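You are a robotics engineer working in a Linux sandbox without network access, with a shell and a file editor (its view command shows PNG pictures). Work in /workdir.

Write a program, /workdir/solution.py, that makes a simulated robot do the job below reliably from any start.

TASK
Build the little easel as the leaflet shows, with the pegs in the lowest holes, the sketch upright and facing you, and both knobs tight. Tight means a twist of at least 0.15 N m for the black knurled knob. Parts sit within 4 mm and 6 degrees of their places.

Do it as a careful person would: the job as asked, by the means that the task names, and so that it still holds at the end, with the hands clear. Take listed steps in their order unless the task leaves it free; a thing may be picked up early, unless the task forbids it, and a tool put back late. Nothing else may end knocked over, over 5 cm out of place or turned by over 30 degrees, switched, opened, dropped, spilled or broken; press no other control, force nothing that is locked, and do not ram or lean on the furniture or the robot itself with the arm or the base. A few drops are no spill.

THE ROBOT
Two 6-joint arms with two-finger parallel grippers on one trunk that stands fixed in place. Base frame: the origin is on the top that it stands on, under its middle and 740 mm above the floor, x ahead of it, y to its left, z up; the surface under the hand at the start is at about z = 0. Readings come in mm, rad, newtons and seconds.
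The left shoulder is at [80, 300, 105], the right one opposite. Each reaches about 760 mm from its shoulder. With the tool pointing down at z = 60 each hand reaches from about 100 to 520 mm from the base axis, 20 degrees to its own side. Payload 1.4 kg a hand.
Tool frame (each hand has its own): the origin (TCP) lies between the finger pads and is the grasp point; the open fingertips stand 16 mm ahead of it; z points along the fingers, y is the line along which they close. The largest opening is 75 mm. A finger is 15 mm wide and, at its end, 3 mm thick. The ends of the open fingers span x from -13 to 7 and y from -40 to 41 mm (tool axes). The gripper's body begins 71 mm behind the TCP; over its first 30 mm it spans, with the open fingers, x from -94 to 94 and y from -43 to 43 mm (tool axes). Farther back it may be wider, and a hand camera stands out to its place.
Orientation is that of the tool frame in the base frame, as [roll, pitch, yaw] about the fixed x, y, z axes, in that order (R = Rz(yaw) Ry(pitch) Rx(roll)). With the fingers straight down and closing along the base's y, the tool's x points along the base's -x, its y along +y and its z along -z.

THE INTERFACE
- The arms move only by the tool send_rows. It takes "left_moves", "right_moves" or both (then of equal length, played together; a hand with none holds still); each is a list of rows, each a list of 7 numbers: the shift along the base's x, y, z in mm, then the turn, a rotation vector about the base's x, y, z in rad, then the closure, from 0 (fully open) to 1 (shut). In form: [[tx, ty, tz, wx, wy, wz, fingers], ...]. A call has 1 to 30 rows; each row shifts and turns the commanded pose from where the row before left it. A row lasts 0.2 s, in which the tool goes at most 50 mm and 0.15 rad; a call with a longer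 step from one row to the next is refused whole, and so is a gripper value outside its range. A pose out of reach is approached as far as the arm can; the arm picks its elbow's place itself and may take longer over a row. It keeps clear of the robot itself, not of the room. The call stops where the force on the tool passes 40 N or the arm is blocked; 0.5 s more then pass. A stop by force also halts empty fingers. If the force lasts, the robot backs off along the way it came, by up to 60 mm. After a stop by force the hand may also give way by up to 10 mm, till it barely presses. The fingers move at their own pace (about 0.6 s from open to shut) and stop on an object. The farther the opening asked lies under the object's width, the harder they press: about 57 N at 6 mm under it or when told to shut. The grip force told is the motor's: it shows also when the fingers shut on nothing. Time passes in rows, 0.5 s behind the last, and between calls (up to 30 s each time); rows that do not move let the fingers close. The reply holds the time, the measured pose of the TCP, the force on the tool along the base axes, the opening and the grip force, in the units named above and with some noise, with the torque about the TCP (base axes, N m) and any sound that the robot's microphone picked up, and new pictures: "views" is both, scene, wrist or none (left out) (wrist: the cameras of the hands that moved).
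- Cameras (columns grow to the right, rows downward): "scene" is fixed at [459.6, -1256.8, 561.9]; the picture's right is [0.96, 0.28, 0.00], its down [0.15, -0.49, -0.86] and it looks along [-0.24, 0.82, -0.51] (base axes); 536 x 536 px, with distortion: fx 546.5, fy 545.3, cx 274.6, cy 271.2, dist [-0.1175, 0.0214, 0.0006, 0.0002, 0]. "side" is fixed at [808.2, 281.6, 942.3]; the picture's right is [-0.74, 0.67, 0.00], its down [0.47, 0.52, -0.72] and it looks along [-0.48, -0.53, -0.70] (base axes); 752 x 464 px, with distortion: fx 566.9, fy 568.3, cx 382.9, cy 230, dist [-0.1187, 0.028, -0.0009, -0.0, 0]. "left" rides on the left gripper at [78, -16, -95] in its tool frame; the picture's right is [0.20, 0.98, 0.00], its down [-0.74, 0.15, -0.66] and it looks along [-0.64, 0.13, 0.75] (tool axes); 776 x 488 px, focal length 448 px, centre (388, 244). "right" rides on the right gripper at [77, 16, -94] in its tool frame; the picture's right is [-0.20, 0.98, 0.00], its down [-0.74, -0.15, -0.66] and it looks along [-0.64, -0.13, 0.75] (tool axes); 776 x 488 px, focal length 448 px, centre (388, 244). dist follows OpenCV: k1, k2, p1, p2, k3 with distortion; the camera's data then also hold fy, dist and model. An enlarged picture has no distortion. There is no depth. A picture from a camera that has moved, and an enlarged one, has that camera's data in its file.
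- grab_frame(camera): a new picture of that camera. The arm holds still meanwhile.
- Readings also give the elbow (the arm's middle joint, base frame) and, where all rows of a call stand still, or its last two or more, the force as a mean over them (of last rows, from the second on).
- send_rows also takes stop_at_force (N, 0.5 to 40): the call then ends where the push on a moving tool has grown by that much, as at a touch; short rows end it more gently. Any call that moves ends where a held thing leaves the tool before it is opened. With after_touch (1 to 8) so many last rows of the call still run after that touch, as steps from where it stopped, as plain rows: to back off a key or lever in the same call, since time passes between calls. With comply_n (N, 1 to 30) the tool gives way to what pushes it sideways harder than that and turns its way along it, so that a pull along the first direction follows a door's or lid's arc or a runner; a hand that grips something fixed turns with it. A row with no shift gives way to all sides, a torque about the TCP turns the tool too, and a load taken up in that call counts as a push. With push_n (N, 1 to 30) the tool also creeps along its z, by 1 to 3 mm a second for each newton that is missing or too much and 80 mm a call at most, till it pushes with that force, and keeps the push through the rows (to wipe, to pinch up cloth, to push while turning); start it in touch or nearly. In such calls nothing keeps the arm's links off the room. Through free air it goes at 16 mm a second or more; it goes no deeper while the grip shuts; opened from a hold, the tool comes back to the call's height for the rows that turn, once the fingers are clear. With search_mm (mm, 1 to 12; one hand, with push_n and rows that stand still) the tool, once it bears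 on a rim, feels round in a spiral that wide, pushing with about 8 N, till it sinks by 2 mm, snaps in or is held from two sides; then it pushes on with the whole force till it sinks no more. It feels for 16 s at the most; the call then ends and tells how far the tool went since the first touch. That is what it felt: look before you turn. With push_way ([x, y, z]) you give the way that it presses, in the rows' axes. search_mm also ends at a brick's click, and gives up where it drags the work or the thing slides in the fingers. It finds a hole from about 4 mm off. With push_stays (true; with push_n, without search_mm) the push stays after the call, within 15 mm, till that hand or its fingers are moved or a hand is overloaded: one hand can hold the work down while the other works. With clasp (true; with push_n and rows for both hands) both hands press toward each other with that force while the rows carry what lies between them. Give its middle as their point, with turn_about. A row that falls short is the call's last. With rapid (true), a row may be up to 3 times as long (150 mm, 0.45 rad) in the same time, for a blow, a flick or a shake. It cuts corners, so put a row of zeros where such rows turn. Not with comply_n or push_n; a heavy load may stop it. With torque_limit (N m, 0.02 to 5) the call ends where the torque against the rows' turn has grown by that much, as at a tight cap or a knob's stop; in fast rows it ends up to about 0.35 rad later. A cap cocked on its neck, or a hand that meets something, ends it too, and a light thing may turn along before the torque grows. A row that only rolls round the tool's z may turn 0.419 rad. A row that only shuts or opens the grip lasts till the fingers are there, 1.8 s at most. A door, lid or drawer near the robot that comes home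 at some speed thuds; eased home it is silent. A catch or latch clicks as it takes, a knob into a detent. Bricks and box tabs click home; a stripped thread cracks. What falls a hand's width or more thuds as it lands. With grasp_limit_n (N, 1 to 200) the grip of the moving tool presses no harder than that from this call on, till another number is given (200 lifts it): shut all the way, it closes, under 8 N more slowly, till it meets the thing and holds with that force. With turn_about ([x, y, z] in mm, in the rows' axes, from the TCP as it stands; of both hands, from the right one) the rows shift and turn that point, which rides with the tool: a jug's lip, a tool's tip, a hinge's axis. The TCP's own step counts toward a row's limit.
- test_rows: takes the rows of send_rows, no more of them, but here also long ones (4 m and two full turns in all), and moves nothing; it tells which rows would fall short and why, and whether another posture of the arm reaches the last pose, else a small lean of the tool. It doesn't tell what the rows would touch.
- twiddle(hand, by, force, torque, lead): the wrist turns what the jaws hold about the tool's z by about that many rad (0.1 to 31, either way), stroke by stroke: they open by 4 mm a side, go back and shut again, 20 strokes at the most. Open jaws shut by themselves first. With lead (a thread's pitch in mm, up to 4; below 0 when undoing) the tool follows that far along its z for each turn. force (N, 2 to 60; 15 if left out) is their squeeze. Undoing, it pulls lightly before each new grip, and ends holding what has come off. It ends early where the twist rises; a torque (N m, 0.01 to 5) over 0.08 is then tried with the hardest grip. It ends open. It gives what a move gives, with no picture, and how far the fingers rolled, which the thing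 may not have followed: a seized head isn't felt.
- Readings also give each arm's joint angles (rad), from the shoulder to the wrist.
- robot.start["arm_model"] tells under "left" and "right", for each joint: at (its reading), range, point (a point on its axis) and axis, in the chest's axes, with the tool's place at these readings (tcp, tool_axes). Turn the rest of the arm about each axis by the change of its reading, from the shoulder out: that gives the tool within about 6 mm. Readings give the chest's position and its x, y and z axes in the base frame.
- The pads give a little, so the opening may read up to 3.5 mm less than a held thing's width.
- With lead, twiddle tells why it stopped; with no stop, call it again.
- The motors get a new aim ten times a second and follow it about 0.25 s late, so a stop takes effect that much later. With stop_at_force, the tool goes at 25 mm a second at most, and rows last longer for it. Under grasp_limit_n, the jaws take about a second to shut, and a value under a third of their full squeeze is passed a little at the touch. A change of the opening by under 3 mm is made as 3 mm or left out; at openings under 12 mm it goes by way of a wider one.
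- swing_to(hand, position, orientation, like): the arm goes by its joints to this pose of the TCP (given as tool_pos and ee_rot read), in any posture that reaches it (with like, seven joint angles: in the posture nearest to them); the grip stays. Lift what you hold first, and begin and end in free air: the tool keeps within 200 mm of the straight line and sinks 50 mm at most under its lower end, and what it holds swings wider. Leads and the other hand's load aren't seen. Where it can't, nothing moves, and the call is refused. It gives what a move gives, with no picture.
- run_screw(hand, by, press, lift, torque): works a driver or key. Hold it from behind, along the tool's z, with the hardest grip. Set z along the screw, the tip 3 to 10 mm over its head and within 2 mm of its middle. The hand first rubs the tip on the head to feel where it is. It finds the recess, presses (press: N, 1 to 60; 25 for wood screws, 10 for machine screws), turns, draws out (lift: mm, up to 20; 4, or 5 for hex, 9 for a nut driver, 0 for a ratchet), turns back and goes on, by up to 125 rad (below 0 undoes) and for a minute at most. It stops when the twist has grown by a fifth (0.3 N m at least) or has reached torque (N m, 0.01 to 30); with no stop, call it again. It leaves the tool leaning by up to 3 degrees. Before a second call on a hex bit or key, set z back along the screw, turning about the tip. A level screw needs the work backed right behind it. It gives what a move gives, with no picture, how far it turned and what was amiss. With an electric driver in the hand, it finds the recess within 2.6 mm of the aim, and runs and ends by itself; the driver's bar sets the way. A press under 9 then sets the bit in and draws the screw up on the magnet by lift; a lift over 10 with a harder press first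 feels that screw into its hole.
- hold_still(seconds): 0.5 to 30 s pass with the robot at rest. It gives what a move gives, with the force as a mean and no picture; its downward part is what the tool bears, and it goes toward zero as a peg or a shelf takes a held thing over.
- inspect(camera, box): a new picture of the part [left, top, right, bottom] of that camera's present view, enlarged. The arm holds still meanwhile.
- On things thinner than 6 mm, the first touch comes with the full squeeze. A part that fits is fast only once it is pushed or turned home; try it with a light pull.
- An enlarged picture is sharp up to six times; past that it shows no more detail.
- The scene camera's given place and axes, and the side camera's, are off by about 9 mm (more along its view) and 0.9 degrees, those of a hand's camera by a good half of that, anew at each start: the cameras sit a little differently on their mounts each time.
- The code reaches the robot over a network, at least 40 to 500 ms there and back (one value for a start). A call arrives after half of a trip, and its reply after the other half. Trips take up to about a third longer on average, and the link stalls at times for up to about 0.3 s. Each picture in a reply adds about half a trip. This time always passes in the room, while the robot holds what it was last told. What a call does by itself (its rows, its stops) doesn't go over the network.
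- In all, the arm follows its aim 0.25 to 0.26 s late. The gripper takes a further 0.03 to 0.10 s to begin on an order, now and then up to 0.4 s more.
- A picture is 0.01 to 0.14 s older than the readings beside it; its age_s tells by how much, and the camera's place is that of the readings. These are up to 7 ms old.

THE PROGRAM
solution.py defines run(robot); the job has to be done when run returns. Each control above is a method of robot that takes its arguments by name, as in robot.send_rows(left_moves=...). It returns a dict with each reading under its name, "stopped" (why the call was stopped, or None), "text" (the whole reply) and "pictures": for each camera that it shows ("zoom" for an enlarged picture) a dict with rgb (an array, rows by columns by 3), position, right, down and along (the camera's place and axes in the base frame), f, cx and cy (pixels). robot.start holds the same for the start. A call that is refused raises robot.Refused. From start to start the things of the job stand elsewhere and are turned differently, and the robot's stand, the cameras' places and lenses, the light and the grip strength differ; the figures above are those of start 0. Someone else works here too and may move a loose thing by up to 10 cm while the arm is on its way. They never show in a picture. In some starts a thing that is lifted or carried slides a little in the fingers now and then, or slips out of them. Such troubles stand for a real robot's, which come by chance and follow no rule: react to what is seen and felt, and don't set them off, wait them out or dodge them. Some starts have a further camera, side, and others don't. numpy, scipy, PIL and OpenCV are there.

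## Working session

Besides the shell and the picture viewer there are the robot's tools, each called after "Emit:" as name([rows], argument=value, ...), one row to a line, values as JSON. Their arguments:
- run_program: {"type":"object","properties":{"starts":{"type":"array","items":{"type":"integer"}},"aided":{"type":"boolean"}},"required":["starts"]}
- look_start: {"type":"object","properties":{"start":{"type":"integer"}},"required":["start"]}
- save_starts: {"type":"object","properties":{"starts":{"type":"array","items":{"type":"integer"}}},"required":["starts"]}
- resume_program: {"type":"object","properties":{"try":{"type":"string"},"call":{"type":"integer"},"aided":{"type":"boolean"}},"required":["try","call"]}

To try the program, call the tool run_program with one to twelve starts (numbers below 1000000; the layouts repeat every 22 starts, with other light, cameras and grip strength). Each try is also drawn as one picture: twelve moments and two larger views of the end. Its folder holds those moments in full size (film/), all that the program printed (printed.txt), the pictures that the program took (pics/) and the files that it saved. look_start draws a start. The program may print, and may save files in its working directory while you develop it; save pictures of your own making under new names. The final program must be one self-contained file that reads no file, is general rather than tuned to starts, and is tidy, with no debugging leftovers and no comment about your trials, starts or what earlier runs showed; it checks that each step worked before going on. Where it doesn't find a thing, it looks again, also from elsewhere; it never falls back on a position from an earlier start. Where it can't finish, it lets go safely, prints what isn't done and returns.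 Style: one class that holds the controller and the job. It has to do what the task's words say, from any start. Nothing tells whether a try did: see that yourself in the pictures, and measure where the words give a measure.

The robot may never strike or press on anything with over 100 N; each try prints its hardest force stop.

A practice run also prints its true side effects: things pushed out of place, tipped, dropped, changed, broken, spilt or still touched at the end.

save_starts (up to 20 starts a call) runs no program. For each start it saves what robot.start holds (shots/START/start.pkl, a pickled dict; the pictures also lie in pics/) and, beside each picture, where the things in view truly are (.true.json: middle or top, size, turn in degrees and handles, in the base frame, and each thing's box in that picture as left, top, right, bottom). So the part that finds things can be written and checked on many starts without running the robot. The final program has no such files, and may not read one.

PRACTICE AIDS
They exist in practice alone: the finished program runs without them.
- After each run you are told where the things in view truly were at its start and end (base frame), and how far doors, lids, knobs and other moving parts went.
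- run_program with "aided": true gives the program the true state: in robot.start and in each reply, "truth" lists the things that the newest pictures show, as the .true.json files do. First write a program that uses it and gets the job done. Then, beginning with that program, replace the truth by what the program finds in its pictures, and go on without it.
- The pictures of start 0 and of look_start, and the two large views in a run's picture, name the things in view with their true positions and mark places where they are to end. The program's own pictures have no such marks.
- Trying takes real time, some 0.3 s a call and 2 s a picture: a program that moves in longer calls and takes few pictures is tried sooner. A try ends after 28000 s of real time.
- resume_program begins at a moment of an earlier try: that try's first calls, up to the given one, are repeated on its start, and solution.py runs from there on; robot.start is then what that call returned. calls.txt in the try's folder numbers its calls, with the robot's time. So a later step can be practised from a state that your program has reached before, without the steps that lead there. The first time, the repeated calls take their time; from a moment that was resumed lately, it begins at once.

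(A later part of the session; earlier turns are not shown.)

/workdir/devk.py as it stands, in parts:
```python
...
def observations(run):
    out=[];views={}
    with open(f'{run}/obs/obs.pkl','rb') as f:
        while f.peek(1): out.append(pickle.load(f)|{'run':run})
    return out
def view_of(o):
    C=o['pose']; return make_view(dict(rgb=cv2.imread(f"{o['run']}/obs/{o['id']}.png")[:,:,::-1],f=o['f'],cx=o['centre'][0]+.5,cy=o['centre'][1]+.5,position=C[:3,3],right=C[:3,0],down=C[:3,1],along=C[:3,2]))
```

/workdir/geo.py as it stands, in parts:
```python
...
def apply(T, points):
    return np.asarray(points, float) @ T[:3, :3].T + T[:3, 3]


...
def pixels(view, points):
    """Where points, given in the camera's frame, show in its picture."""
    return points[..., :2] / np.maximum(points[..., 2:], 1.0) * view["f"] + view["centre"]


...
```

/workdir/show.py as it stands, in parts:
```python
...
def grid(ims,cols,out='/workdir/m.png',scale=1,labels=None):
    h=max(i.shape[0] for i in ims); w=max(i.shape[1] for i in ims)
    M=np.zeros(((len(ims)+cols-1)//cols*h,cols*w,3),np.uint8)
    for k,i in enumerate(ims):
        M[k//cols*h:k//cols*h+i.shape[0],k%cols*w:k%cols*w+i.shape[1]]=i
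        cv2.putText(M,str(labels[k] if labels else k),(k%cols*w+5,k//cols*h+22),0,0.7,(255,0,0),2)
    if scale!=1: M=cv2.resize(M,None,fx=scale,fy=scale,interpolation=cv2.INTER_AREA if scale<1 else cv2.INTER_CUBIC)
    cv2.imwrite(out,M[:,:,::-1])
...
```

Emit:
resume_program(try="020_start0", call=515, aided=true)

```text
start 0: the program crashed; ended at 1188 s after 218 calls; force stops 0; side effects: none; picture: runs/022_start0/film.png
truly, at the start (base frame, mm): easel plinth middle [273.0, -285.0, 14.0], turned 92.0 degrees; easel upright middle [326.0, -451.0, 9.0], turned 82.0 degrees; easel brace middle [240.0, -95.0, 31.0], turned 90.0 degrees; ledge peg middle [245.0, -8.0, 31.0], turned 90.0 degrees; easel upright middle [334.0, -513.0, 9.0], turned 88.0 degrees; easel brace middle [240.0, -50.0, 31.0], turned 90.0 degrees; ledge peg middle [245.0, 36.0, 31.0], turned 90.0 degrees; dust trough middle [409.0, -305.0, 8.0], turned 84.0 degrees; easel ledge middle [186.0, -681.0, 12.0], turned 86.0 degrees; cornfield sketch middle [180.0, -30.0, 56.0], turned 90.0 degrees; dark clamp bar middle [284.0, -648.0, 10.0], turned 88.0 degrees; easel top rail middle [376.0, -685.0, 7.0], turned 75.0 degrees; black knurled knob middle [374.0, -96.0, 8.0], turned 114.0 degrees; black knurled knob middle [312.0, -52.0, 8.0], turned 95.0 degrees
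truly, at the end (base frame, mm): easel plinth middle [403.0, -249.0, 14.0], turned -5.0 degrees; easel upright middle [344.0, -239.0, 121.0], turned 175.0 degrees; easel brace middle [347.0, -204.0, 39.0], turned -5.0 degrees; ledge peg middle [343.0, -248.0, 69.0], turned -1.0 degrees; easel upright middle [463.0, -249.0, 121.0], turned 175.0 degrees; easel brace middle [466.0, -212.0, 39.0], turned -5.0 degrees; ledge peg middle [463.0, -258.0, 69.0], turned 11.0 degrees; dust trough middle [400.0, -298.0, 31.0], turned -5.0 degrees; easel ledge middle [403.0, -253.0, 90.0], turned -5.0 degrees; cornfield sketch middle [401.0, -264.0, 137.0], turned -5.0 degrees; dark clamp bar middle [403.0, -253.0, 188.0], turned -5.0 degrees; easel top rail middle [404.0, -247.0, 222.0], turned 175.0 degrees; black knurled knob middle [323.0, 31.0, 8.0], turned 149.0 degrees; black knurled knob middle [463.0, -251.0, 240.0], turned -87.0 degrees
 21 insp 16
1 [ 0.53 -0.73  1.19 -0.79  0.52  0.23]
knob 2 TRUE[  3.1  61.9 243. ] err[-1.4 -1.3  0.8] yaw13 tilt1; rail TRUE[  2.3   2.6 222. ] err[-1.8 -0.9  0.8] yaw-180 tilt1
2 [ 0.55 -1.17 -0.71 -0.11  0.96  0.18]
knob 2 TRUE[  3.5  57.  243. ] err[-1.7  3.1 -1.1] yaw13 tilt1; rail TRUE[  2.6  -1.3 222. ] err[-1.9  3.   0.1] yaw-180 tilt1
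3 [ 0.84  0.02 -0.81 -1.1   1.51  0.28]
knob 2 TRUE[  3.2  60.9 243. ] err[-1.1 -0.3 -1.2] yaw11 tilt1; rail TRUE[  2.3   1.6 222. ] err[-1.2 -0.2 -0.8] yaw-179 tilt1
knob 2 TRUE[  2.3  59.9 242. ] err[-0.   0.7 -0.2] yaw-92 tilt1; plinth err[-2.3  2.9 -0.2]
knob 2 TRUE[  2.3  59.9 242. ] err[-0.1  0.5 -0.4] yaw165 tilt1; plinth err[-2.2  2.4 -0.2]
knob 2 TRUE[  3.3  59.9 242. ] err[-1.2  0.2 -0.6] yaw63 tilt1; plinth err[-2.2  2.  -0.2]
knob 2 TRUE[  3.2  60.9 242. ] err[-1.2 -0.7 -0.7] yaw-39 tilt1; plinth err[-1.3  1.4 -0.2]
knob 2 TRUE[  3.2  60.9 241. ] err[-1.4 -0.7  0.2] yaw-141 tilt1; plinth err[-1.6  1.2 -0.2]
knob 2 TRUE[  3.2  60.9 241. ] err[-1.5 -0.9 -0.2] yaw118 tilt1; plinth err[-1.2  0.9 -0.2]
knob 2 TRUE[  3.2  60.9 241. ] err[-1.6 -0.9 -0.3] yaw17 tilt1; plinth err[-1.1  0.4 -0.2]
knob 2 TRUE[  3.2  60.9 240. ] err[-1.7 -0.9  0.5] yaw-84 tilt1; plinth err[-1.   0.2 -0.2]
False
CK tknob2 call 645 t 1063 real 556 send 465 grab 46 insp 16
sweep 92 48
knob 1 TRUE[  8.3 -66.1 242. ] err[-1.9  0.6  0.2] yaw139 tilt1
knob 1 TRUE[  3.3  59.9 240. ] err[  -0.7 -119.4    3.9] yaw-82 tilt1
CK knob1 call 724 t 1160 real 816 send 630 grab 79 insp 55
7 [ 0.14 -0.4  -3.51  0.1   0.02  0.42]
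knob 1 TRUE[  3.3  59.9 240. ] err[  -0.7 -119.4    0.4] yaw-82 tilt1; rail TRUE[  4.4   0.8 222. ] err[-1.4 -0.1  0.2] yaw-180 tilt1
Traceback (most recent call last):
  File "solution.py", line 22, in run
    b.say(b.tighten(name)); b.save('t'+name.replace(' ',''))
          ~~~~~~~~~^^^^^^
  File "/workdir/job.py", line 358, in tighten
    self.reach(name, inv(self.pose(name)) @ self.seat(name) @ shift(z=self.off_seat(name)[2]) @ turn(Z, start) @ G, 30)
    ~~~~~~~~~~^^^^^^^^^^^^^^^^^^^^^^^^^^^^^^^^^^^^^^^^^^^^^^^^^^^^^^^^^^^^^^^^^^^^^^^^^^^^^^^^^^^^^^^^^^^^^^^^^^^^^^^^^
  File "/workdir/job.py", line 116, in reach
    raise Setback(f"the {name} is not where it was")
core.Setback: the knob 1 is not where it was
```

```bash
cd /workdir; grep -v "see \|^#\|^==" runs/022_start0/log.txt | cut -c1-420
```

```text
   wider clamp
ways [1.32 1.27 1.27 1.4 ]
   wider upright 2
   wider knob 2
   wider knob 2
   wider rail
hover knob 2 [ 5.83 -1.38 -3.19]
hover knob 2 [-0.87  0.19 -0.57]
led in knob 2 [-1.17  0.46  1.46 -0.05  0.46 -0.08]
pushed knob 2 [-1.58  0.75  0.69 -0.36  0.5  -0.04]
   TEXT right hand out of reach, approached as far as the arm can: row 3 (row 3: joint 4 at its end (1 is at the shoulder); short by 8.0 mm and 0.0 rad)
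   TEXT right hand out of reach, approached as far as the arm can: row 18 (row 18: joint 4 at its end (1 is at the shoulder); short by 4.0 mm and 0.122 rad)
stroke None [0.03, 0.2, 0.08] 
right_grasp_force: 56.7
right_joint angles: [0.379, 0.265, 0.0, 1.107, 1.304, 2.372, 0.941]
right_elbow: [143.0, -267.0, 360.1]
right joints allow a turn about the tool's z of: [1.047, -3.142]
chest position: [-0.0, -0.0, 104.9]
chest axes: [[1.0, 0.0, 0.0001], [0.0, 1.0, 0.0], [-0.0001, 0.0, 1.0]]
stroke None [0.05, 0.09, 0.07] h: 28.5
right_grasp_force: 57.0
right_joint angles: [0.377, 0.265, 0.0, 1.108, 1.312, 2.349, 0.944]
right_elbow: [143.2, -267.0, 360.1]
right joints allow a turn about the tool's z of: [1.047, -3.142]
chest position: [-0.0, -0.0, 104.9]
chest axes: [[1.0, 0.0, 0.0], [0.0, 1.0, 0.0], [0.0, 0.0, 1.0]]
stroke None [0.05, 0.13, 0.08] h: 28.1
right_grasp_force: 57.0
right_joint angles: [0.372, 0.257, 0.0, 1.122, 1.299, 2.346, 0.942]
right_elbow: [141.0, -268.0, 360.2]
right joints allow a turn about the tool's z of: [1.047, -3.142]
chest position: [-0.0, -0.0, 104.9]
chest axes: [[1.0, 0.0, 0.0], [0.0, 1.0, 0.0], [0.0, 0.0, 1.0]]
stroke None [0.15, 0.21, 0.08] h: 28.9
right_grasp_force: 56.6
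right_joint angles: [0.367, 0.253, 0.0, 1.124, 1.297, 2.334, 0.932]
right_elbow: [140.0, -268.8, 361.0]
right joints allow a turn about the tool's z of: [1.047, -3.142]
chest position: [-0.0, -0.0, 104.9]
chest axes: [[1.0, 0.0, 0.0], [0.0, 1.0, 0.0], [0.0, 0.0, 1.0]]
stroke None [0.04, 0.15, 0.08] th: 28.1
right_grasp_force: 57.0
right_joint angles: [0.367, 0.257, 0.0, 1.119, 1.297, 2.34, 0.925]
right_elbow: [141.0, -269.1, 360.1]
right joints allow a turn about the tool's z of: [1.047, -3.142]
chest position: [-0.0, -0.0, 104.9]
chest axes: [[1.0, 0.0, 0.0], [0.0, 1.0, 0.0], [0.0, 0.0, 1.0]]
stroke None [0.14, 0.13, 0.08] h: 28.5
right_grasp_force: 56.7
right_joint angles: [0.368, 0.253, 0.0, 1.127, 1.292, 2.337, 0.932]
right_elbow: [140.1, -269.1, 361.0]
right joints allow a turn about the tool's z of: [1.047, -3.142]
chest position: [-0.0, -0.0, 104.9]
chest axes: [[1.0, 0.0, 0.0], [0.0, 1.0, 0.0], [0.0, 0.0, 1.0]]
stroke None [0.03, 0.23, 0.08] h: 28.5
right_grasp_force: 57.0
right_joint angles: [0.367, 0.257, 0.0, 1.124, 1.297, 2.346, 0.932]
right_elbow: [141.1, -269.0, 360.1]
right joints allow a turn about the tool's z of: [1.047, -3.142]
chest position: [-0.0, -0.0, 104.9]
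chest axes: [[1.0, 0.0, 0.0], [0.0, 1.0, 0.0], [0.0, 0.0, 1.0]]
stroke None [0.03, 0.15, 0.13] h: 27.8
right_grasp_force: 56.7
right_joint angles: [0.367, 0.258, 0.0, 1.122, 1.299, 2.346, 0.941]
right_elbow: [140.8, -269.1, 360.0]
right joints allow a turn about the tool's z of: [1.047, -3.142]
chest position: [-0.0, -0.0, 104.9]
chest axes: [[1.0, 0.0, 0.0], [0.0, 1.0, 0.0], [0.0, 0.0, 1.0]]
ways [1.56 1.48 1.55 1.61]
   wider upright 1
hover knob 1 [ 0.07 -0.69  0.03]
led in knob 1 [-0.31 -0.19  1.63  0.35  0.13  0.13]
hover knob 1 [-0.33  0.07  0.15]
led in knob 1 [ 0.08 -1.77  3.76  0.44  1.28  1.12]
   wider knob 1
hover knob 1 [-0.36  0.7   0.53]
led in knob 1 [-1.63 -2.66  3.28 -1.13 -0.82 -0.01]
hover knob 1 [-0.05 -0.38 -0.58]
led in knob 1 [ 1.28 -0.72  2.63 -0.09  1.11  0.61]
hover knob 1 [-1.56  0.39  0.51]
hover knob 1 [ 0.19 -0.1  -0.35]
led in knob 1 [-0.61 -2.14  2.48  0.39  0.81  0.5 ]
hover knob 1 [-2.31  0.08  0.33]
   wider knob 1
hover knob 1 [-1.62  0.24 -0.09]
hover knob 1 [ 0.9   0.34 -0.12]
led in knob 1 [ 3.71 -6.28 -1.75 -0.96 -0.14  0.17]
   TEXT right hand out of reach, approached as far as the arm can: row 3 (row 3: joint 4 at its end (1 is at the shoulder); short by 5.0 mm and 0.0 rad) | heard: thud
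   TEXT right hand out of reach, approached as far as the arm can: row 16 (row 16: joint 4 at its end (1 is at the shoulder); short by 3.0 mm and 0.07 rad)
```

```bash
cd /workdir && grep -n "==\|led in" runs/022_start0/log.txt | cut -c1-200 | head -24; awk '/CK knob2/,/== 3 /' runs/022_start0/log.txt | cut -c1-230 | head -70
```

```text
22:== [-1.68  0.17  4.1   0.14  1.55  0.24]
23:== peg 1 TRUE[  9.7 -59.9  70. ] err[-0.4  0.3 -0.3] yaw3 tilt92; sketch TRUE[ 17.5   1.  137. ] err[-0.2 -1.3  0.3] yaw0 tilt3; clamp TRUE[  9.3   2.3 197. ] err[-1.2 -2.3  0.4] yaw0 tilt3; ledge 
46:== [ 0.43  1.06  2.09 -1.01  1.26 -0.59]
47:== peg 2 TRUE[ 8.2 60.4 70. ] err[-0.5  1.1 -0.6] yaw12 tilt92; sketch TRUE[ 17.5  -0.  137. ] err[-0.4 -0.4  0.3] yaw1 tilt2; clamp TRUE[  9.4   1.3 197. ] err[-1.4 -1.4  1.7] yaw1 tilt2; ledge TR
79:== sketch TRUE[ 21.5   0.3 137. ] err[-1.6 -0.5  0.3] yaw0 tilt1; clamp TRUE[ 10.4   1.3 189. ] err[-0.8 -0.4  0. ] yaw0 tilt2; ledge TRUE[10.5  0.3 90. ] err[-0.3 -0.1  0.6] yaw0 tilt2
80:== CK nudge call 537 t 854 real 63 send 45 grab 9 insp 2
96:== sweep 88 40
168:led in knob 2 [-1.17  0.46  1.46 -0.05  0.46 -0.08]
179:== knob 2 TRUE[  3.3  59.9 243. ] err[-2.5  0.7  0.1] yaw100 tilt1
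199:== knob 2 TRUE[  2.3  59.9 243. ] err[-0.6  0.5  0.7] yaw13 tilt1
200:== CK knob2 call 571 t 906 real 197 send 144 grab 21 insp 16
219:== 1 [ 0.53 -0.73  1.19 -0.79  0.52  0.23]
220:== knob 2 TRUE[  3.1  61.9 243. ] err[-1.4 -1.3  0.8] yaw13 tilt1; rail TRUE[  2.3   2.6 222. ] err[-1.8 -0.9  0.8] yaw-180 tilt1
239:== 2 [ 0.55 -1.17 -0.71 -0.11  0.96  0.18]
240:== knob 2 TRUE[  3.5  57.  243. ] err[-1.7  3.1 -1.1] yaw13 tilt1; rail TRUE[  2.6  -1.3 222. ] err[-1.9  3.   0.1] yaw-180 tilt1
261:== 3 [ 0.84  0.02 -0.81 -1.1   1.51  0.28]
262:== knob 2 TRUE[  3.2  60.9 243. ] err[-1.1 -0.3 -1.2] yaw11 tilt1; rail TRUE[  2.3   1.6 222. ] err[-1.2 -0.2 -0.8] yaw-179 tilt1
301:== knob 2 TRUE[  2.3  59.9 242. ] err[-0.   0.7 -0.2] yaw-92 tilt1; plinth err[-2.3  2.9 -0.2]
321:== knob 2 TRUE[  2.3  59.9 242. ] err[-0.1  0.5 -0.4] yaw165 tilt1; plinth err[-2.2  2.4 -0.2]
341:== knob 2 TRUE[  3.3  59.9 242. ] err[-1.2  0.2 -0.6] yaw63 tilt1; plinth err[-2.2  2.  -0.2]
361:== knob 2 TRUE[  3.2  60.9 242. ] err[-1.2 -0.7 -0.7] yaw-39 tilt1; plinth err[-1.3  1.4 -0.2]
381:== knob 2 TRUE[  3.2  60.9 241. ] err[-1.4 -0.7  0.2] yaw-141 tilt1; plinth err[-1.6  1.2 -0.2]
401:== knob 2 TRUE[  3.2  60.9 241. ] err[-1.5 -0.9 -0.2] yaw118 tilt1; plinth err[-1.2  0.9 -0.2]
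421:== knob 2 TRUE[  3.2  60.9 241. ] err[-1.6 -0.9 -0.3] yaw17 tilt1; plinth err[-1.1  0.4 -0.2]
== CK knob2 call 571 t 906 real 197 send 144 grab 21 insp 16
#572 t910 r 9r [  3.8 -25.6  13.1] [26.7 -5.7  1.4] c1.00  -> [ 444.3 -255.3  300.8] F [5.9 1.1 6.5] T [-0.03  0.07 -0.06] w 0.0 g 44.2 
#573 grab_frame {'camera': 'right'}
   see right upright 1: share 0.00 n 0 odds 0.0 d [0. 0. 0.] [0. 0. 0.]
   see right upright 2: share 0.00 n 0 odds 0.0 d [0. 0. 0.] [0. 0. 0.]
   see right sketch: share 0.00 n 0 odds 0.0 d [-0.  0. -0.] [0. 0. 0.]
   see right clamp: share 1.00 n 16 odds 0.3 d [ 0.2 -0.6 -0.5] [-0.2 -0.  -0. ]
   see right rail: share 0.96 n 83 odds 1.0 d [ 0.3  0.7 -0.8] [-0.1  0.1 -0.2]
   see right knob 2: share 0.89 n 37 odds 0.9 d [ 0.2  0.7 -0.3] [-0.3  0.3 -0. ]
#574 t912 r 6r [ 17.1   3.  -26.4] [ 0.5 -0.   1.3] c1.00  -> [ 459.8 -251.5  276.2] F [2.1 1.7 3.3] T [-0.05  0.09 -0.08] w 0.0 g 43.6 
#575 t914 r 3r [ 1.4 -0.8 -0.9] [-0.2  0.2 -0.1] c1.00  -> [ 463.6 -251.3  276.1] F [-5.2  0.2 -5.9] T [ 0.03  0.02 -0.02] w 0.0 g 43.7 
#576 t918 r 19r [ -2.9 -11.4  16.9] [-0.1  0.4 -0.3] c1.00  -> [ 462.3 -262.4  294.3] F [-6.   0.  -6.6] T [ 0.09 -0.05  0.02] w 0.0 g 43.6 
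#577 grab_frame {'camera': 'right'}
   see right upright 1: share 0.00 n 0 odds 0.0 d [-0. -0.  0.] [0. 0. 0.]
   see right upright 2: share 0.00 n 0 odds 0.0 d [0. 0. 0.] [0. 0. 0.]
   see right sketch: share 0.00 n 0 odds 0.0 d [ 0.  0. -0.] [0. 0. 0.]
   see right clamp: share 0.97 n 37 odds 0.9 d [ 0.5 -0.5 -1.9] [-0.4  0.2 -0.6]
   see right rail: share 0.97 n 61 odds 1.1 d [ 1.   1.  -0.3] [-0.   0.6 -0.4]
   see right knob 2: share 0.85 n 40 odds 1.3 d [0.2 1.4 0.1] [-0.9  0.6 -0. ]
== 1 [ 0.53 -0.73  1.19 -0.79  0.52  0.23]
== knob 2 TRUE[  3.1  61.9 243. ] err[-1.4 -1.3  0.8] yaw13 tilt1; rail TRUE[  2.3   2.6 222. ] err[-1.8 -0.9  0.8] yaw-180 tilt1
#578 t920 r 5r [-13.7   3.6   2.4] [ 7.6  1.6 -3.2] c1.00  -> [ 450.8 -260.6  295.5] F [5.  1.3 4.5] T [-0.1  -0.07 -0.04] w 0.0 g 43.8 
#579 grab_frame {'camera': 'right'}
   see right upright 1: share 0.00 n 0 odds 0.0 d [ 0. -0.  0.] [0. 0. 0.]
   see right upright 2: share 0.00 n 0 odds 0.0 d [0. 0. 0.] [0. 0. 0.]
   see right sketch: share 0.00 n 0 odds 0.0 d [ 0. -0. -0.] [0. 0. 0.]
   see right clamp: share 1.00 n 67 odds 0.9 d [-0.3  1.3 -0.3] [ 0.1  0.4 -0. ]
   see right rail: share 0.99 n 90 odds 0.5 d [ 0.2 -0.3 -0.3] [-0.   0.1  0.1]
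   see right knob 2: share 0.81 n 37 odds 0.3 d [ 0.  -0.1 -0. ] [-0.1  0.2  0. ]
#580 t923 r 5r [ 12.5   4.6 -23. ] [ 1.3 -0.2 -0.3] c1.00  -> [ 458.3 -256.8  268.7] F [ 5.7 -1.2  5.7] T [-0.08  0.07  0.02] w 0.0 g 43.6 
#581 t924 r 3r [4.  0.7 3.5] [ 0.2 -0.9 -0. ] c1.00  -> [ 461.4 -256.3  273.4] F [-4.6  0.1 -2.7] T [-0.08  0.07  0.01] w 0.0 g 44.2 
#582 t930 r 27r [ 1.1 -9.6 16.7] [-0.2 -0.2 -0.1] c1.00  -> [ 466.5 -265.7  293.7] F [-6.   1.  -6.8] T [-0.04 -0.1  -0.07] w 0.0 g 43.6 
#583 grab_frame {'camera': 'right'}
   see right upright 1: share 0.00 n 0 odds 0.0 d [-0.  0. -0.] [0. 0. 0.]
   see right upright 2: share 0.00 n 0 odds 0.0 d [0. 0. 0.] [0. 0. 0.]
   see right sketch: share 0.00 n 0 odds 0.0 d [ 0. -0.  0.] [0. 0. 0.]
   see right clamp: share 1.00 n 45 odds 1.0 d [ 0.2 -2.4 -2.2] [-0.4  0.1  0.1]
   see right rail: share 0.98 n 64 odds 0.6 d [ 0.2 -0.6 -0.4] [-0.2  0.  -0.2]
   see right knob 2: share 0.81 n 42 odds 1.3 d [-0.1 -1.7  0.3] [ 1.   0.4 -0.1]
== 2 [ 0.55 -1.17 -0.71 -0.11  0.96  0.18]
== knob 2 TRUE[  3.5  57.  243. ] err[-1.7  3.1 -1.1] yaw13 tilt1; rail TRUE[  2.6  -1.3 222. ] err[-1.9  3.   0.1] yaw-180 tilt1
#584 t933 r 9r [-22.1  11.    1.1] [ 17.5   5.1 -26.7] c1.00  -> [ 446.2 -252.3  293.6] F [ 5.6 -0.6  4.6] T [ 0.04 -0.09  0.04] w 0.0 g 44.4 
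#585 grab_frame {'camera': 'right'}
   see right upright 1: share 0.00 n 0 odds 0.0 d [-0. -0. -0.] [0. 0. 0.]
   see right upright 2: share 0.94 n 17 odds 0.9 d [-2.4 -0.4  0.5] [ 0.5 -0.1  0.3]
   see right sketch: share 0.00 n 0 odds 0.0 d [ 0.  0. -0.] [0. 0. 0.]
   see right clamp: share 1.00 n 92 odds 1.1 d [ 0.1 -0.8 -1.1] [-0.1 -0.6  0.1]
   see right rail: share 0.99 n 99 odds 0.8 d [ 0.1 -0.8 -0.2] [0. 0. 0.]
   see right knob 2: share 0.88 n 33 odds 0.7 d [-0.1 -0.5  0.3] [0.1 0.2 0.1]
#586 t936 r 5r [ 10.2   0.9 -23.1] [-0.5  0.  -0.9] c1.00  -> [ 451.6 -251.7  267.4] F [ 5.8 -0.9  4.8] T [0.02 0.12 0.09] w 0.0 g 43.9 
#587 t937 r 3r [ 4.2 -0.2  2.8] [ 0.1 -1.   0. ] c1.00  -> [ 455.7 -251.7  270.8] F [ 4.5 -1.2  3.7] T [0.05 0.08 0.07] w 0.0 g 43.3 
#588 t943 r 30r [ -0.6 -10.5 -11.4] [-0.   0.7 -0.1] c1.00  -> [ 461.9 -261.5  264.7] F [5.5 1.2 5.6] T [ 0.01  0.09 -0.04] w 0.0 g 43.3 
#589 t945 r 6r [ 1.2  0.4 27.3] [ 0.1 -0.6  0. ] c1.00  -> [ 460.2 -262.4  290.2] F [-4.5  0.3 -6.1] T [ 0.05 -0.04 -0.03] w 0.0 g 44.0 
#590 grab_frame {'camera': 'right'}
   see right upright 1: share 0.00 n 0 odds 0.0 d [-0. -0. -0.] [0. 0. 0.]
   see right upright 2: share 1.00 n 12 odds 0.5 d [1.1 1.8 0.6] [-0.   0.2 -0. ]
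   see right ledge: share 0.96 n 53 odds 0.3 d [-0.5 -0.  -0.4] [-0.1 -0.1 -0.4]
   see right sketch: share 0.00 n 0 odds 0.0 d [-0.  0. -0.] [0. 0. 0.]
   see right clamp: share 0.99 n 87 odds 0.9 d [ 0.7  1.1 -1.5] [ 0.  -0.   0.1]
   see right rail: share 1.00 n 98 odds 1.1 d [ 0.6  0.9 -0.8] [ 0.  -0.   0.7]
   see right knob 2: share 0.82 n 34 odds 1.6 d [0.  1.6 1.3] [-0.8  0.7  0. ]
== 3 [ 0.84  0.02 -0.81 -1.1   1.51  0.28]
```

```bash
cd /workdir && head -48 runs/022_start0/log.txt | grep -v "n 0 " | cut -c1-200; python3 - <<'E'
import cv2,glob
from show import grid
fs=sorted(glob.glob('runs/022_start0/ov/*.jpg'))[:4]
grid([(255*(cv2.imread(f)[:,:,::-1]/255)**.7).astype('u1') for f in fs],2,labels=[f[-15:] for f in fs])
E
```

```text
#516 t817 r 26r [ -63.1  -81.  -195.3] [56.9 26.9 28.1] c1.00  -> [ 319.  -318.1   76.3] F [ 2.4 -0.2  0.5] T [-0.07  0.05  0.01] w 0.0 g 44.2 
#517 grab_frame {'camera': 'right'}
   see right plinth: share 1.00 n 75 odds 0.8 d [-0.5 -0.2 -0.9] [-0.1  0.1  0.3]
   see right upright 1: share 0.95 n 64 odds 0.5 d [-0.5 -0.3  0. ] [-0.1 -0.1  0.1]
   see right upright 2: share 0.91 n 11 odds 0.1 d [ 0.1 -0.   0. ] [-0.  -0.   0.3]
   see right ledge: share 1.00 n 69 odds 0.9 d [ 0.4  0.2 -0.1] [-0.2  0.  -0.1]
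   see right sketch: share 1.00 n 59 odds 1.8 d [-0.7 -0.3 -0.1] [ 0.5 -1.5  0.1]
   see right clamp: share 0.88 n 40 odds 1.1 d [0.6 0.1 0.5] [-0.1 -0.1 -0.6]
   see right peg 1: share 0.91 n 23 odds 1.3 d [0.4 0.3 2.2] [ 0.   1.2 -0. ]
#518 t819 r 6r [ 13.   24.6 -14.5] [ 1.6 -1.  -0.1] c1.00  -> [ 330.1 -293.7   62. ] F [-4.   3.1  1.4] T [-0.05  0.11  0.  ] w 0.0 g 44.8 
#519 t822 r 8r [ 2.4 11.7  2.5] [ 0.4  0.  -0.6] c1.00  -> [ 334.6 -284.3   60.2] F [ 3.1 -7.9 -2.4] T [-0.03  0.05  0.09] w 0.0 g 43.8 
#520 t823 r 6r [ -9.6 -37.    9.5] [-0.3 -0.1  0.6] c1.00  -> [ 327.1 -317.6   75.1] F [-1.5  3.   0.1] T [ 0.04 -0.06 -0.05] w 0.0 g 44.2 
#521 grab_frame {'camera': 'right'}
   see right plinth: share 1.00 n 72 odds 0.8 d [-0.4 -0.2 -1. ] [-0.1  0.1  0.1]
   see right upright 1: share 0.89 n 64 odds 0.5 d [-0.5  0.   0.3] [-0.  -0.3 -0.2]
   see right upright 2: share 1.00 n 11 odds 0.1 d [0.2 0.1 0. ] [-0.   0.1 -0. ]
   see right ledge: share 0.97 n 67 odds 0.7 d [ 0.1 -0.1  0.3] [-0.3  0.5 -0.4]
   see right sketch: share 1.00 n 61 odds 0.7 d [-0.7  0.4 -0.1] [-0.4 -0.7 -0.3]
   see right clamp: share 1.00 n 45 odds 1.0 d [ 0.   0.4 -0. ] [-0.4 -0.1 -0.9]
   see right rail: share 1.00 n 6 odds 0.4 d [-0.3 -0.2  0.1] [ 0.1 -0.1  0.3]
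   see right peg 1: share 0.96 n 24 odds 0.6 d [-0.7  0.1 -0.7] [ 0.8  0.2 -0. ]
== [-1.68  0.17  4.1   0.14  1.55  0.24]
== peg 1 TRUE[  9.7 -59.9  70. ] err[-0.4  0.3 -0.3] yaw3 tilt92; sketch TRUE[ 17.5   1.  137. ] err[-0.2 -1.3  0.3] yaw0 tilt3; clamp TRUE[  9.3   2.3 197. ] err[-1.2 -2.3  0.4] yaw0 tilt3; ledge TRU
#522 t826 r 7r [116.1  -7.9  -9.8] [ 8.2  1.  -4.8] c1.00  -> [ 439.8 -327.6   65.1] F [-6.   4.9  2.2] T [-0.08  0.05  0.03] w 0.0 g 43.8 
#523 grab_frame {'camera': 'right'}
   see right plinth: share 1.00 n 100 odds 1.5 d [-2.3 -1.3 -0.6] [-0.2  0.3  0.3]
   see right upright 2: share 0.86 n 22 odds 0.3 d [-0.1 -0.4  0. ] [ 0.2 -0.1 -0.1]
   see right ledge: share 0.97 n 62 odds 0.9 d [-0.2  0.2 -0. ] [-0.1  0.4  0.1]
   see right sketch: share 1.00 n 23 odds 0.1 d [-0.  0. -0.] [ 0.  -0.1 -0. ]
   see right clamp: share 0.86 n 14 odds 0.6 d [-0.1 -0.2  0.1] [0.  0.3 0.1]
   see right peg 2: share 1.00 n 25 odds 0.8 d [-0.2  0.4  1.4] [-0.2  0.7 -0. ]
#524 t829 r 6r [15.1 29.3 -7.2] [ 1.6 -0.7 -1.1] c1.00  -> [ 455.2 -298.4   53.9] F [ 4.5 -6.3 -2.6] T [-0.1   0.03  0.02] w 0.0 g 43.8 
#525 t830 r 3r [-0.3 -0.5  4. ] [-0.2 -0.2  0.1] c1.00  -> [ 455.8 -298.7   57.3] F [ 0.9 -0.7 -2.8] T [-0.07 -0.02  0.  ] w 0.0 g 43.9 
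#526 t832 r 8r [-0.  11.4  3.2] [0.1 0.1 0.1] c1.00  -> [ 457.3 -289.2   61.7] F [ 3.3 -7.9 -1.7] T [0.04 0.01 0.02] w 0.0 g 43.9 
#527 t834 r 7r [-12.4 -38.1   6. ] [-0.1  0.1  0.8] c1.00  -> [ 446.2 -323.9   74.4] F [-4.7  8.3  0.8] T [ 0.04 -0.07 -0.02] w 0.0 g 44.0 
#528 grab_frame {'camera': 'right'}
   see right plinth: share 1.00 n 126 odds 1.1 d [ 0.7  0.3 -1.6] [-0.2  0.1 -0.1]
   see right upright 2: share 0.90 n 21 odds 0.5 d [-0.4 -1.1  0.1] [ 0.3 -0.2 -0. ]
   see right ledge: share 1.00 n 63 odds 1.4 d [-0.   0.3  0.7] [-0.1  1.   0.9]
   see right sketch: share 1.00 n 22 odds 0.6 d [-0.  -0.3 -0. ] [-0.1  0.2  0.4]
   see right clamp: share 1.00 n 27 odds 0.8 d [0.3 0.2 1.4] [-0.2 -0.4  0.1]
   see right peg 2: share 0.96 n 23 odds 0.6 d [-0.3  0.5 -2.5] [-0.2 -0.  -0. ]
== [ 0.43  1.06  2.09 -1.01  1.26 -0.59]
== peg 2 TRUE[ 8.2 60.4 70. ] err[-0.5  1.1 -0.6] yaw12 tilt92; sketch TRUE[ 17.5  -0.  137. ] err[-0.4 -0.4  0.3] yaw1 tilt2; clamp TRUE[  9.4   1.3 197. ] err[-1.4 -1.4  1.7] yaw1 tilt2; ledge TRUE[
#529 t843 r 30r [-44.9 149.8 241. ] [-128.1  -33.8  -17.6] c1.00  -> [ 399.  -171.1  311. ] F [-0.4 -1.6  0.1] T [0.14 0.   0.07] w 0.0 g 44.1 
```

View /workdir/m.png

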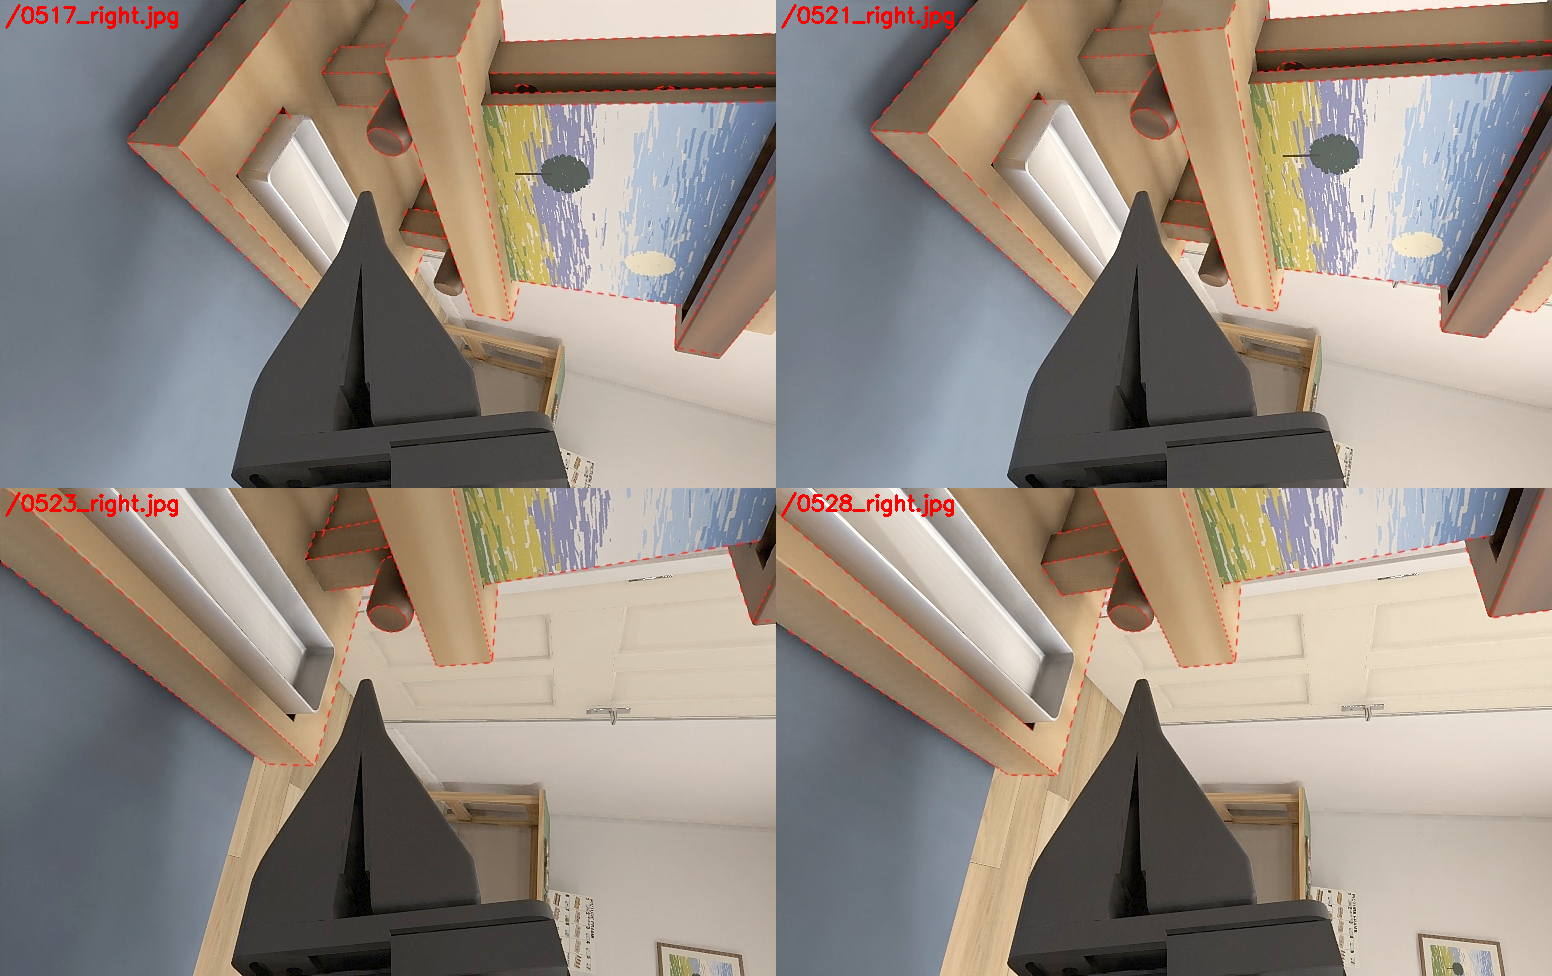

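```bash
cd /workdir && grep -n -B12 -A22 "pushed peg 1 \[-3.14" runs/020_start0/log.txt | grep -v "n 0 " | cut -c1-200; python3 - <<'E'
from devk import *
obs=observations('runs/020_start0')
by={}
for o in obs: by.setdefault(o['id'],{})[o['name']]=o
ims=[]
for k,v in by.items():
    if 'peg 1' in v and 'upright 1' in v and 224<int(k[:4])<238:
        U=v['upright 1']['found']['pose']; rel=inv(U)@v['peg 1']['found']['pose']
        print(k,'peg tip in upright',rel[:3,3].round(1),'share',round(v['peg 1']['found']['share'],2),v['peg 1']['found']['pieces'])
        vw=view_of(v['peg 1']); c=pixels(vw,apply(v['peg 1']['found']['pose'],[0,0,33])).astype(int); h=60 if 'right' in k else 120
        im=vw['rgb'][max(c[1]-h,0):c[1]+h,max(c[0]-h,0):c[0]+h]
        ims.append(cv2.resize((255*(im/255)**.6).astype('u1'),(390,390),interpolation=cv2.INTER_CUBIC))
cv2.imwrite('m.png',np.hstack(ims[-4:])[:,:,::-1])
E
```

```text
107-   see right plinth: share 0.93 n 92 odds 0.4 d [-0.3 -0.8  0. ] [-0.  -0.   0.1]
108-   see right upright 1: share 0.96 n 80 odds 1.4 d [-0.7  0.4  1. ] [-0.  -0.4 -0.1]
109-   see right upright 2: share 1.00 n 101 odds 0.4 d [ 0.1  0.3 -0.3] [-0.  0.  0.]
110-   see right peg 1: share 1.00 n 21 odds 0.4 d [ 0.1 -0.  -0. ] [-0.1  0.2 -0. ]
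111-pushed peg 1 [-1.09 -0.33  1.31 -0.22  0.89 -0.83]
112-#230 t375 r 1r [ 0.5 -2.8  0.6] [-0.1  0.7 -0. ] c1.00  -> [ 329.2 -261.9   69.8] F [-2.5  3.3  0.1] T [-0.09 -0.02 -0.02] w 16.6 g 57.0 
113-#231 t378 r 14r [-0.7  3.3  0.8] [-0.3 -0.5 -0.1] c1.00  -> [ 328.6 -259.1   70.2] F [ 1.5 -8.5 -0.2] T [-0.05 -0.01  0.01] w 16.6 g 56.8 
114-#232 grab_frame {'camera': 'right'}
115-   see right plinth: share 0.92 n 97 odds 0.7 d [-1.1 -0.5 -0.2] [ 0.  -0.1 -0.3]
116-   see right upright 1: share 0.85 n 86 odds 0.6 d [-0.8  0.9 -0.1] [-0.4 -0.4 -0.1]
117-   see right upright 2: share 0.99 n 103 odds 0.2 d [-0.1  0.1 -0.1] [ 0.  -0.1 -0.1]
118-   see right peg 1: share 1.00 n 21 odds 0.3 d [ 0.2  0.  -0.1] [-0.1  0.  -0. ]
119:pushed peg 1 [-3.14 -0.06  1.19 -0.33  1.17 -0.43]
120-#233 t380 r 1r [ 1.3 -1.4  1.1] [ 0.3  0.5 -0.3] c1.00  -> [ 329.7 -260.2   71.4] F [-3.2  4.2 -0.6] T [-0.1  -0.01 -0.01] w 16.6 g 56.6 
121-#234 t381 r 1r [0. 0. 0.] [0. 0. 0.] c0.63 {'grasp_limit_n': 200} -> [ 329.6 -259.4   71.7] F [-2.7  1.  -0.2] T [-0.09 -0.03  0.  ] w 27.8 g 0.0 
122-#235 t382 r 5r [-16.8 -30.8  20.2] [0.3 0.5 0.8] c0.63  -> [ 314.1 -289.    94.2] F [-1.5  4.7  0.3] T [ 0.06 -0.08 -0.04] w 27.8 g 0.0 
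123-#236 grab_frame {'camera': 'right'}
124-   see right plinth: share 0.92 n 86 odds 2.0 d [ 2.5  1.6 -0.9] [-0.2  0.  -0.3]
125-   see right upright 1: share 0.91 n 87 odds 2.8 d [0.7 0.3 0.6] [-0.6  0.2 -0. ]
126-   see right upright 2: share 1.00 n 117 odds 2.0 d [-0.8 -1.   0.1] [ 0.5 -0.2  0.1]
127-   see right peg 1: share 0.94 n 34 odds 1.9 d [ 2.  -0.5  3.5] [-0.7  2.2  0. ]
128-#237 inspect {'camera': 'scene', 'box': [307, 183, 397, 272]}
129-   see scene plinth: share 0.95 n 76 odds 1.2 d [ 0.9  1.5 -0. ] [ 0.   0.  -0.2]
130-   see scene upright 1: share 0.88 n 66 odds 2.4 d [ 0.7 -1.4 -0.1] [0.5 0.5 0.2]
132-   see scene peg 1: share 0.80 n 15 odds 0.8 d [-0.   0.2 -0.3] [-0.4  0.1 -0. ]
133-peg 1 [ 1.11 -0.24  3.23 -0.57  1.8  -0.07]
134-== peg 1 TRUE[  7.9 -60.3  70. ] err[-0.   0.8 -0.7] yaw4 tilt92
135-== CK peg1 call 237 t 382 real 213 send 156 grab 26 insp 13
136-STEP peg 2
137-#238 t391 r 30r [ 72.3  88.3 169.6] [-83.1 -93.9  27.1] c0.57  -> [ 382.7 -198.7  265.4] F [-2.6  0.6 -3.6] T [ 0.03 -0.07  0.02] w 31.8 g 0.1 
138-#239 t394 r 17r [-131.1  208.7 -157.1] [-39.    5.6  58. ] c0.57  -> [256.1   8.7 108.2] F [-0.5 -1.   1.5] T [ 0.01 -0.07 -0.08] w 31.8 g 0.0 
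139-#240 grab_frame {'camera': 'right'}
140-   see right holder: share 1.00 n 33 odds 1.8 d [-1.7  3.5  2.4] [0.6 0.1 0.3]
141-   see right peg 2: share 0.94 n 35 odds 0.6 d [ 0.2  0.6 -0.3] [ 0. -0.  0.]
0226_right peg tip in upright [-18.   -0.2  65.8] share 1.0 21
0229_right peg tip in upright [-20.8  -0.4  66.3] share 1.0 21
0232_right peg tip in upright [-20.8  -0.1  68.5] share 1.0 21
0236_right peg tip in upright [-19.   -0.5  64.1] share 0.94 34
0237_scene peg tip in upright [-18.9   0.   64.6] share 0.8 15
```

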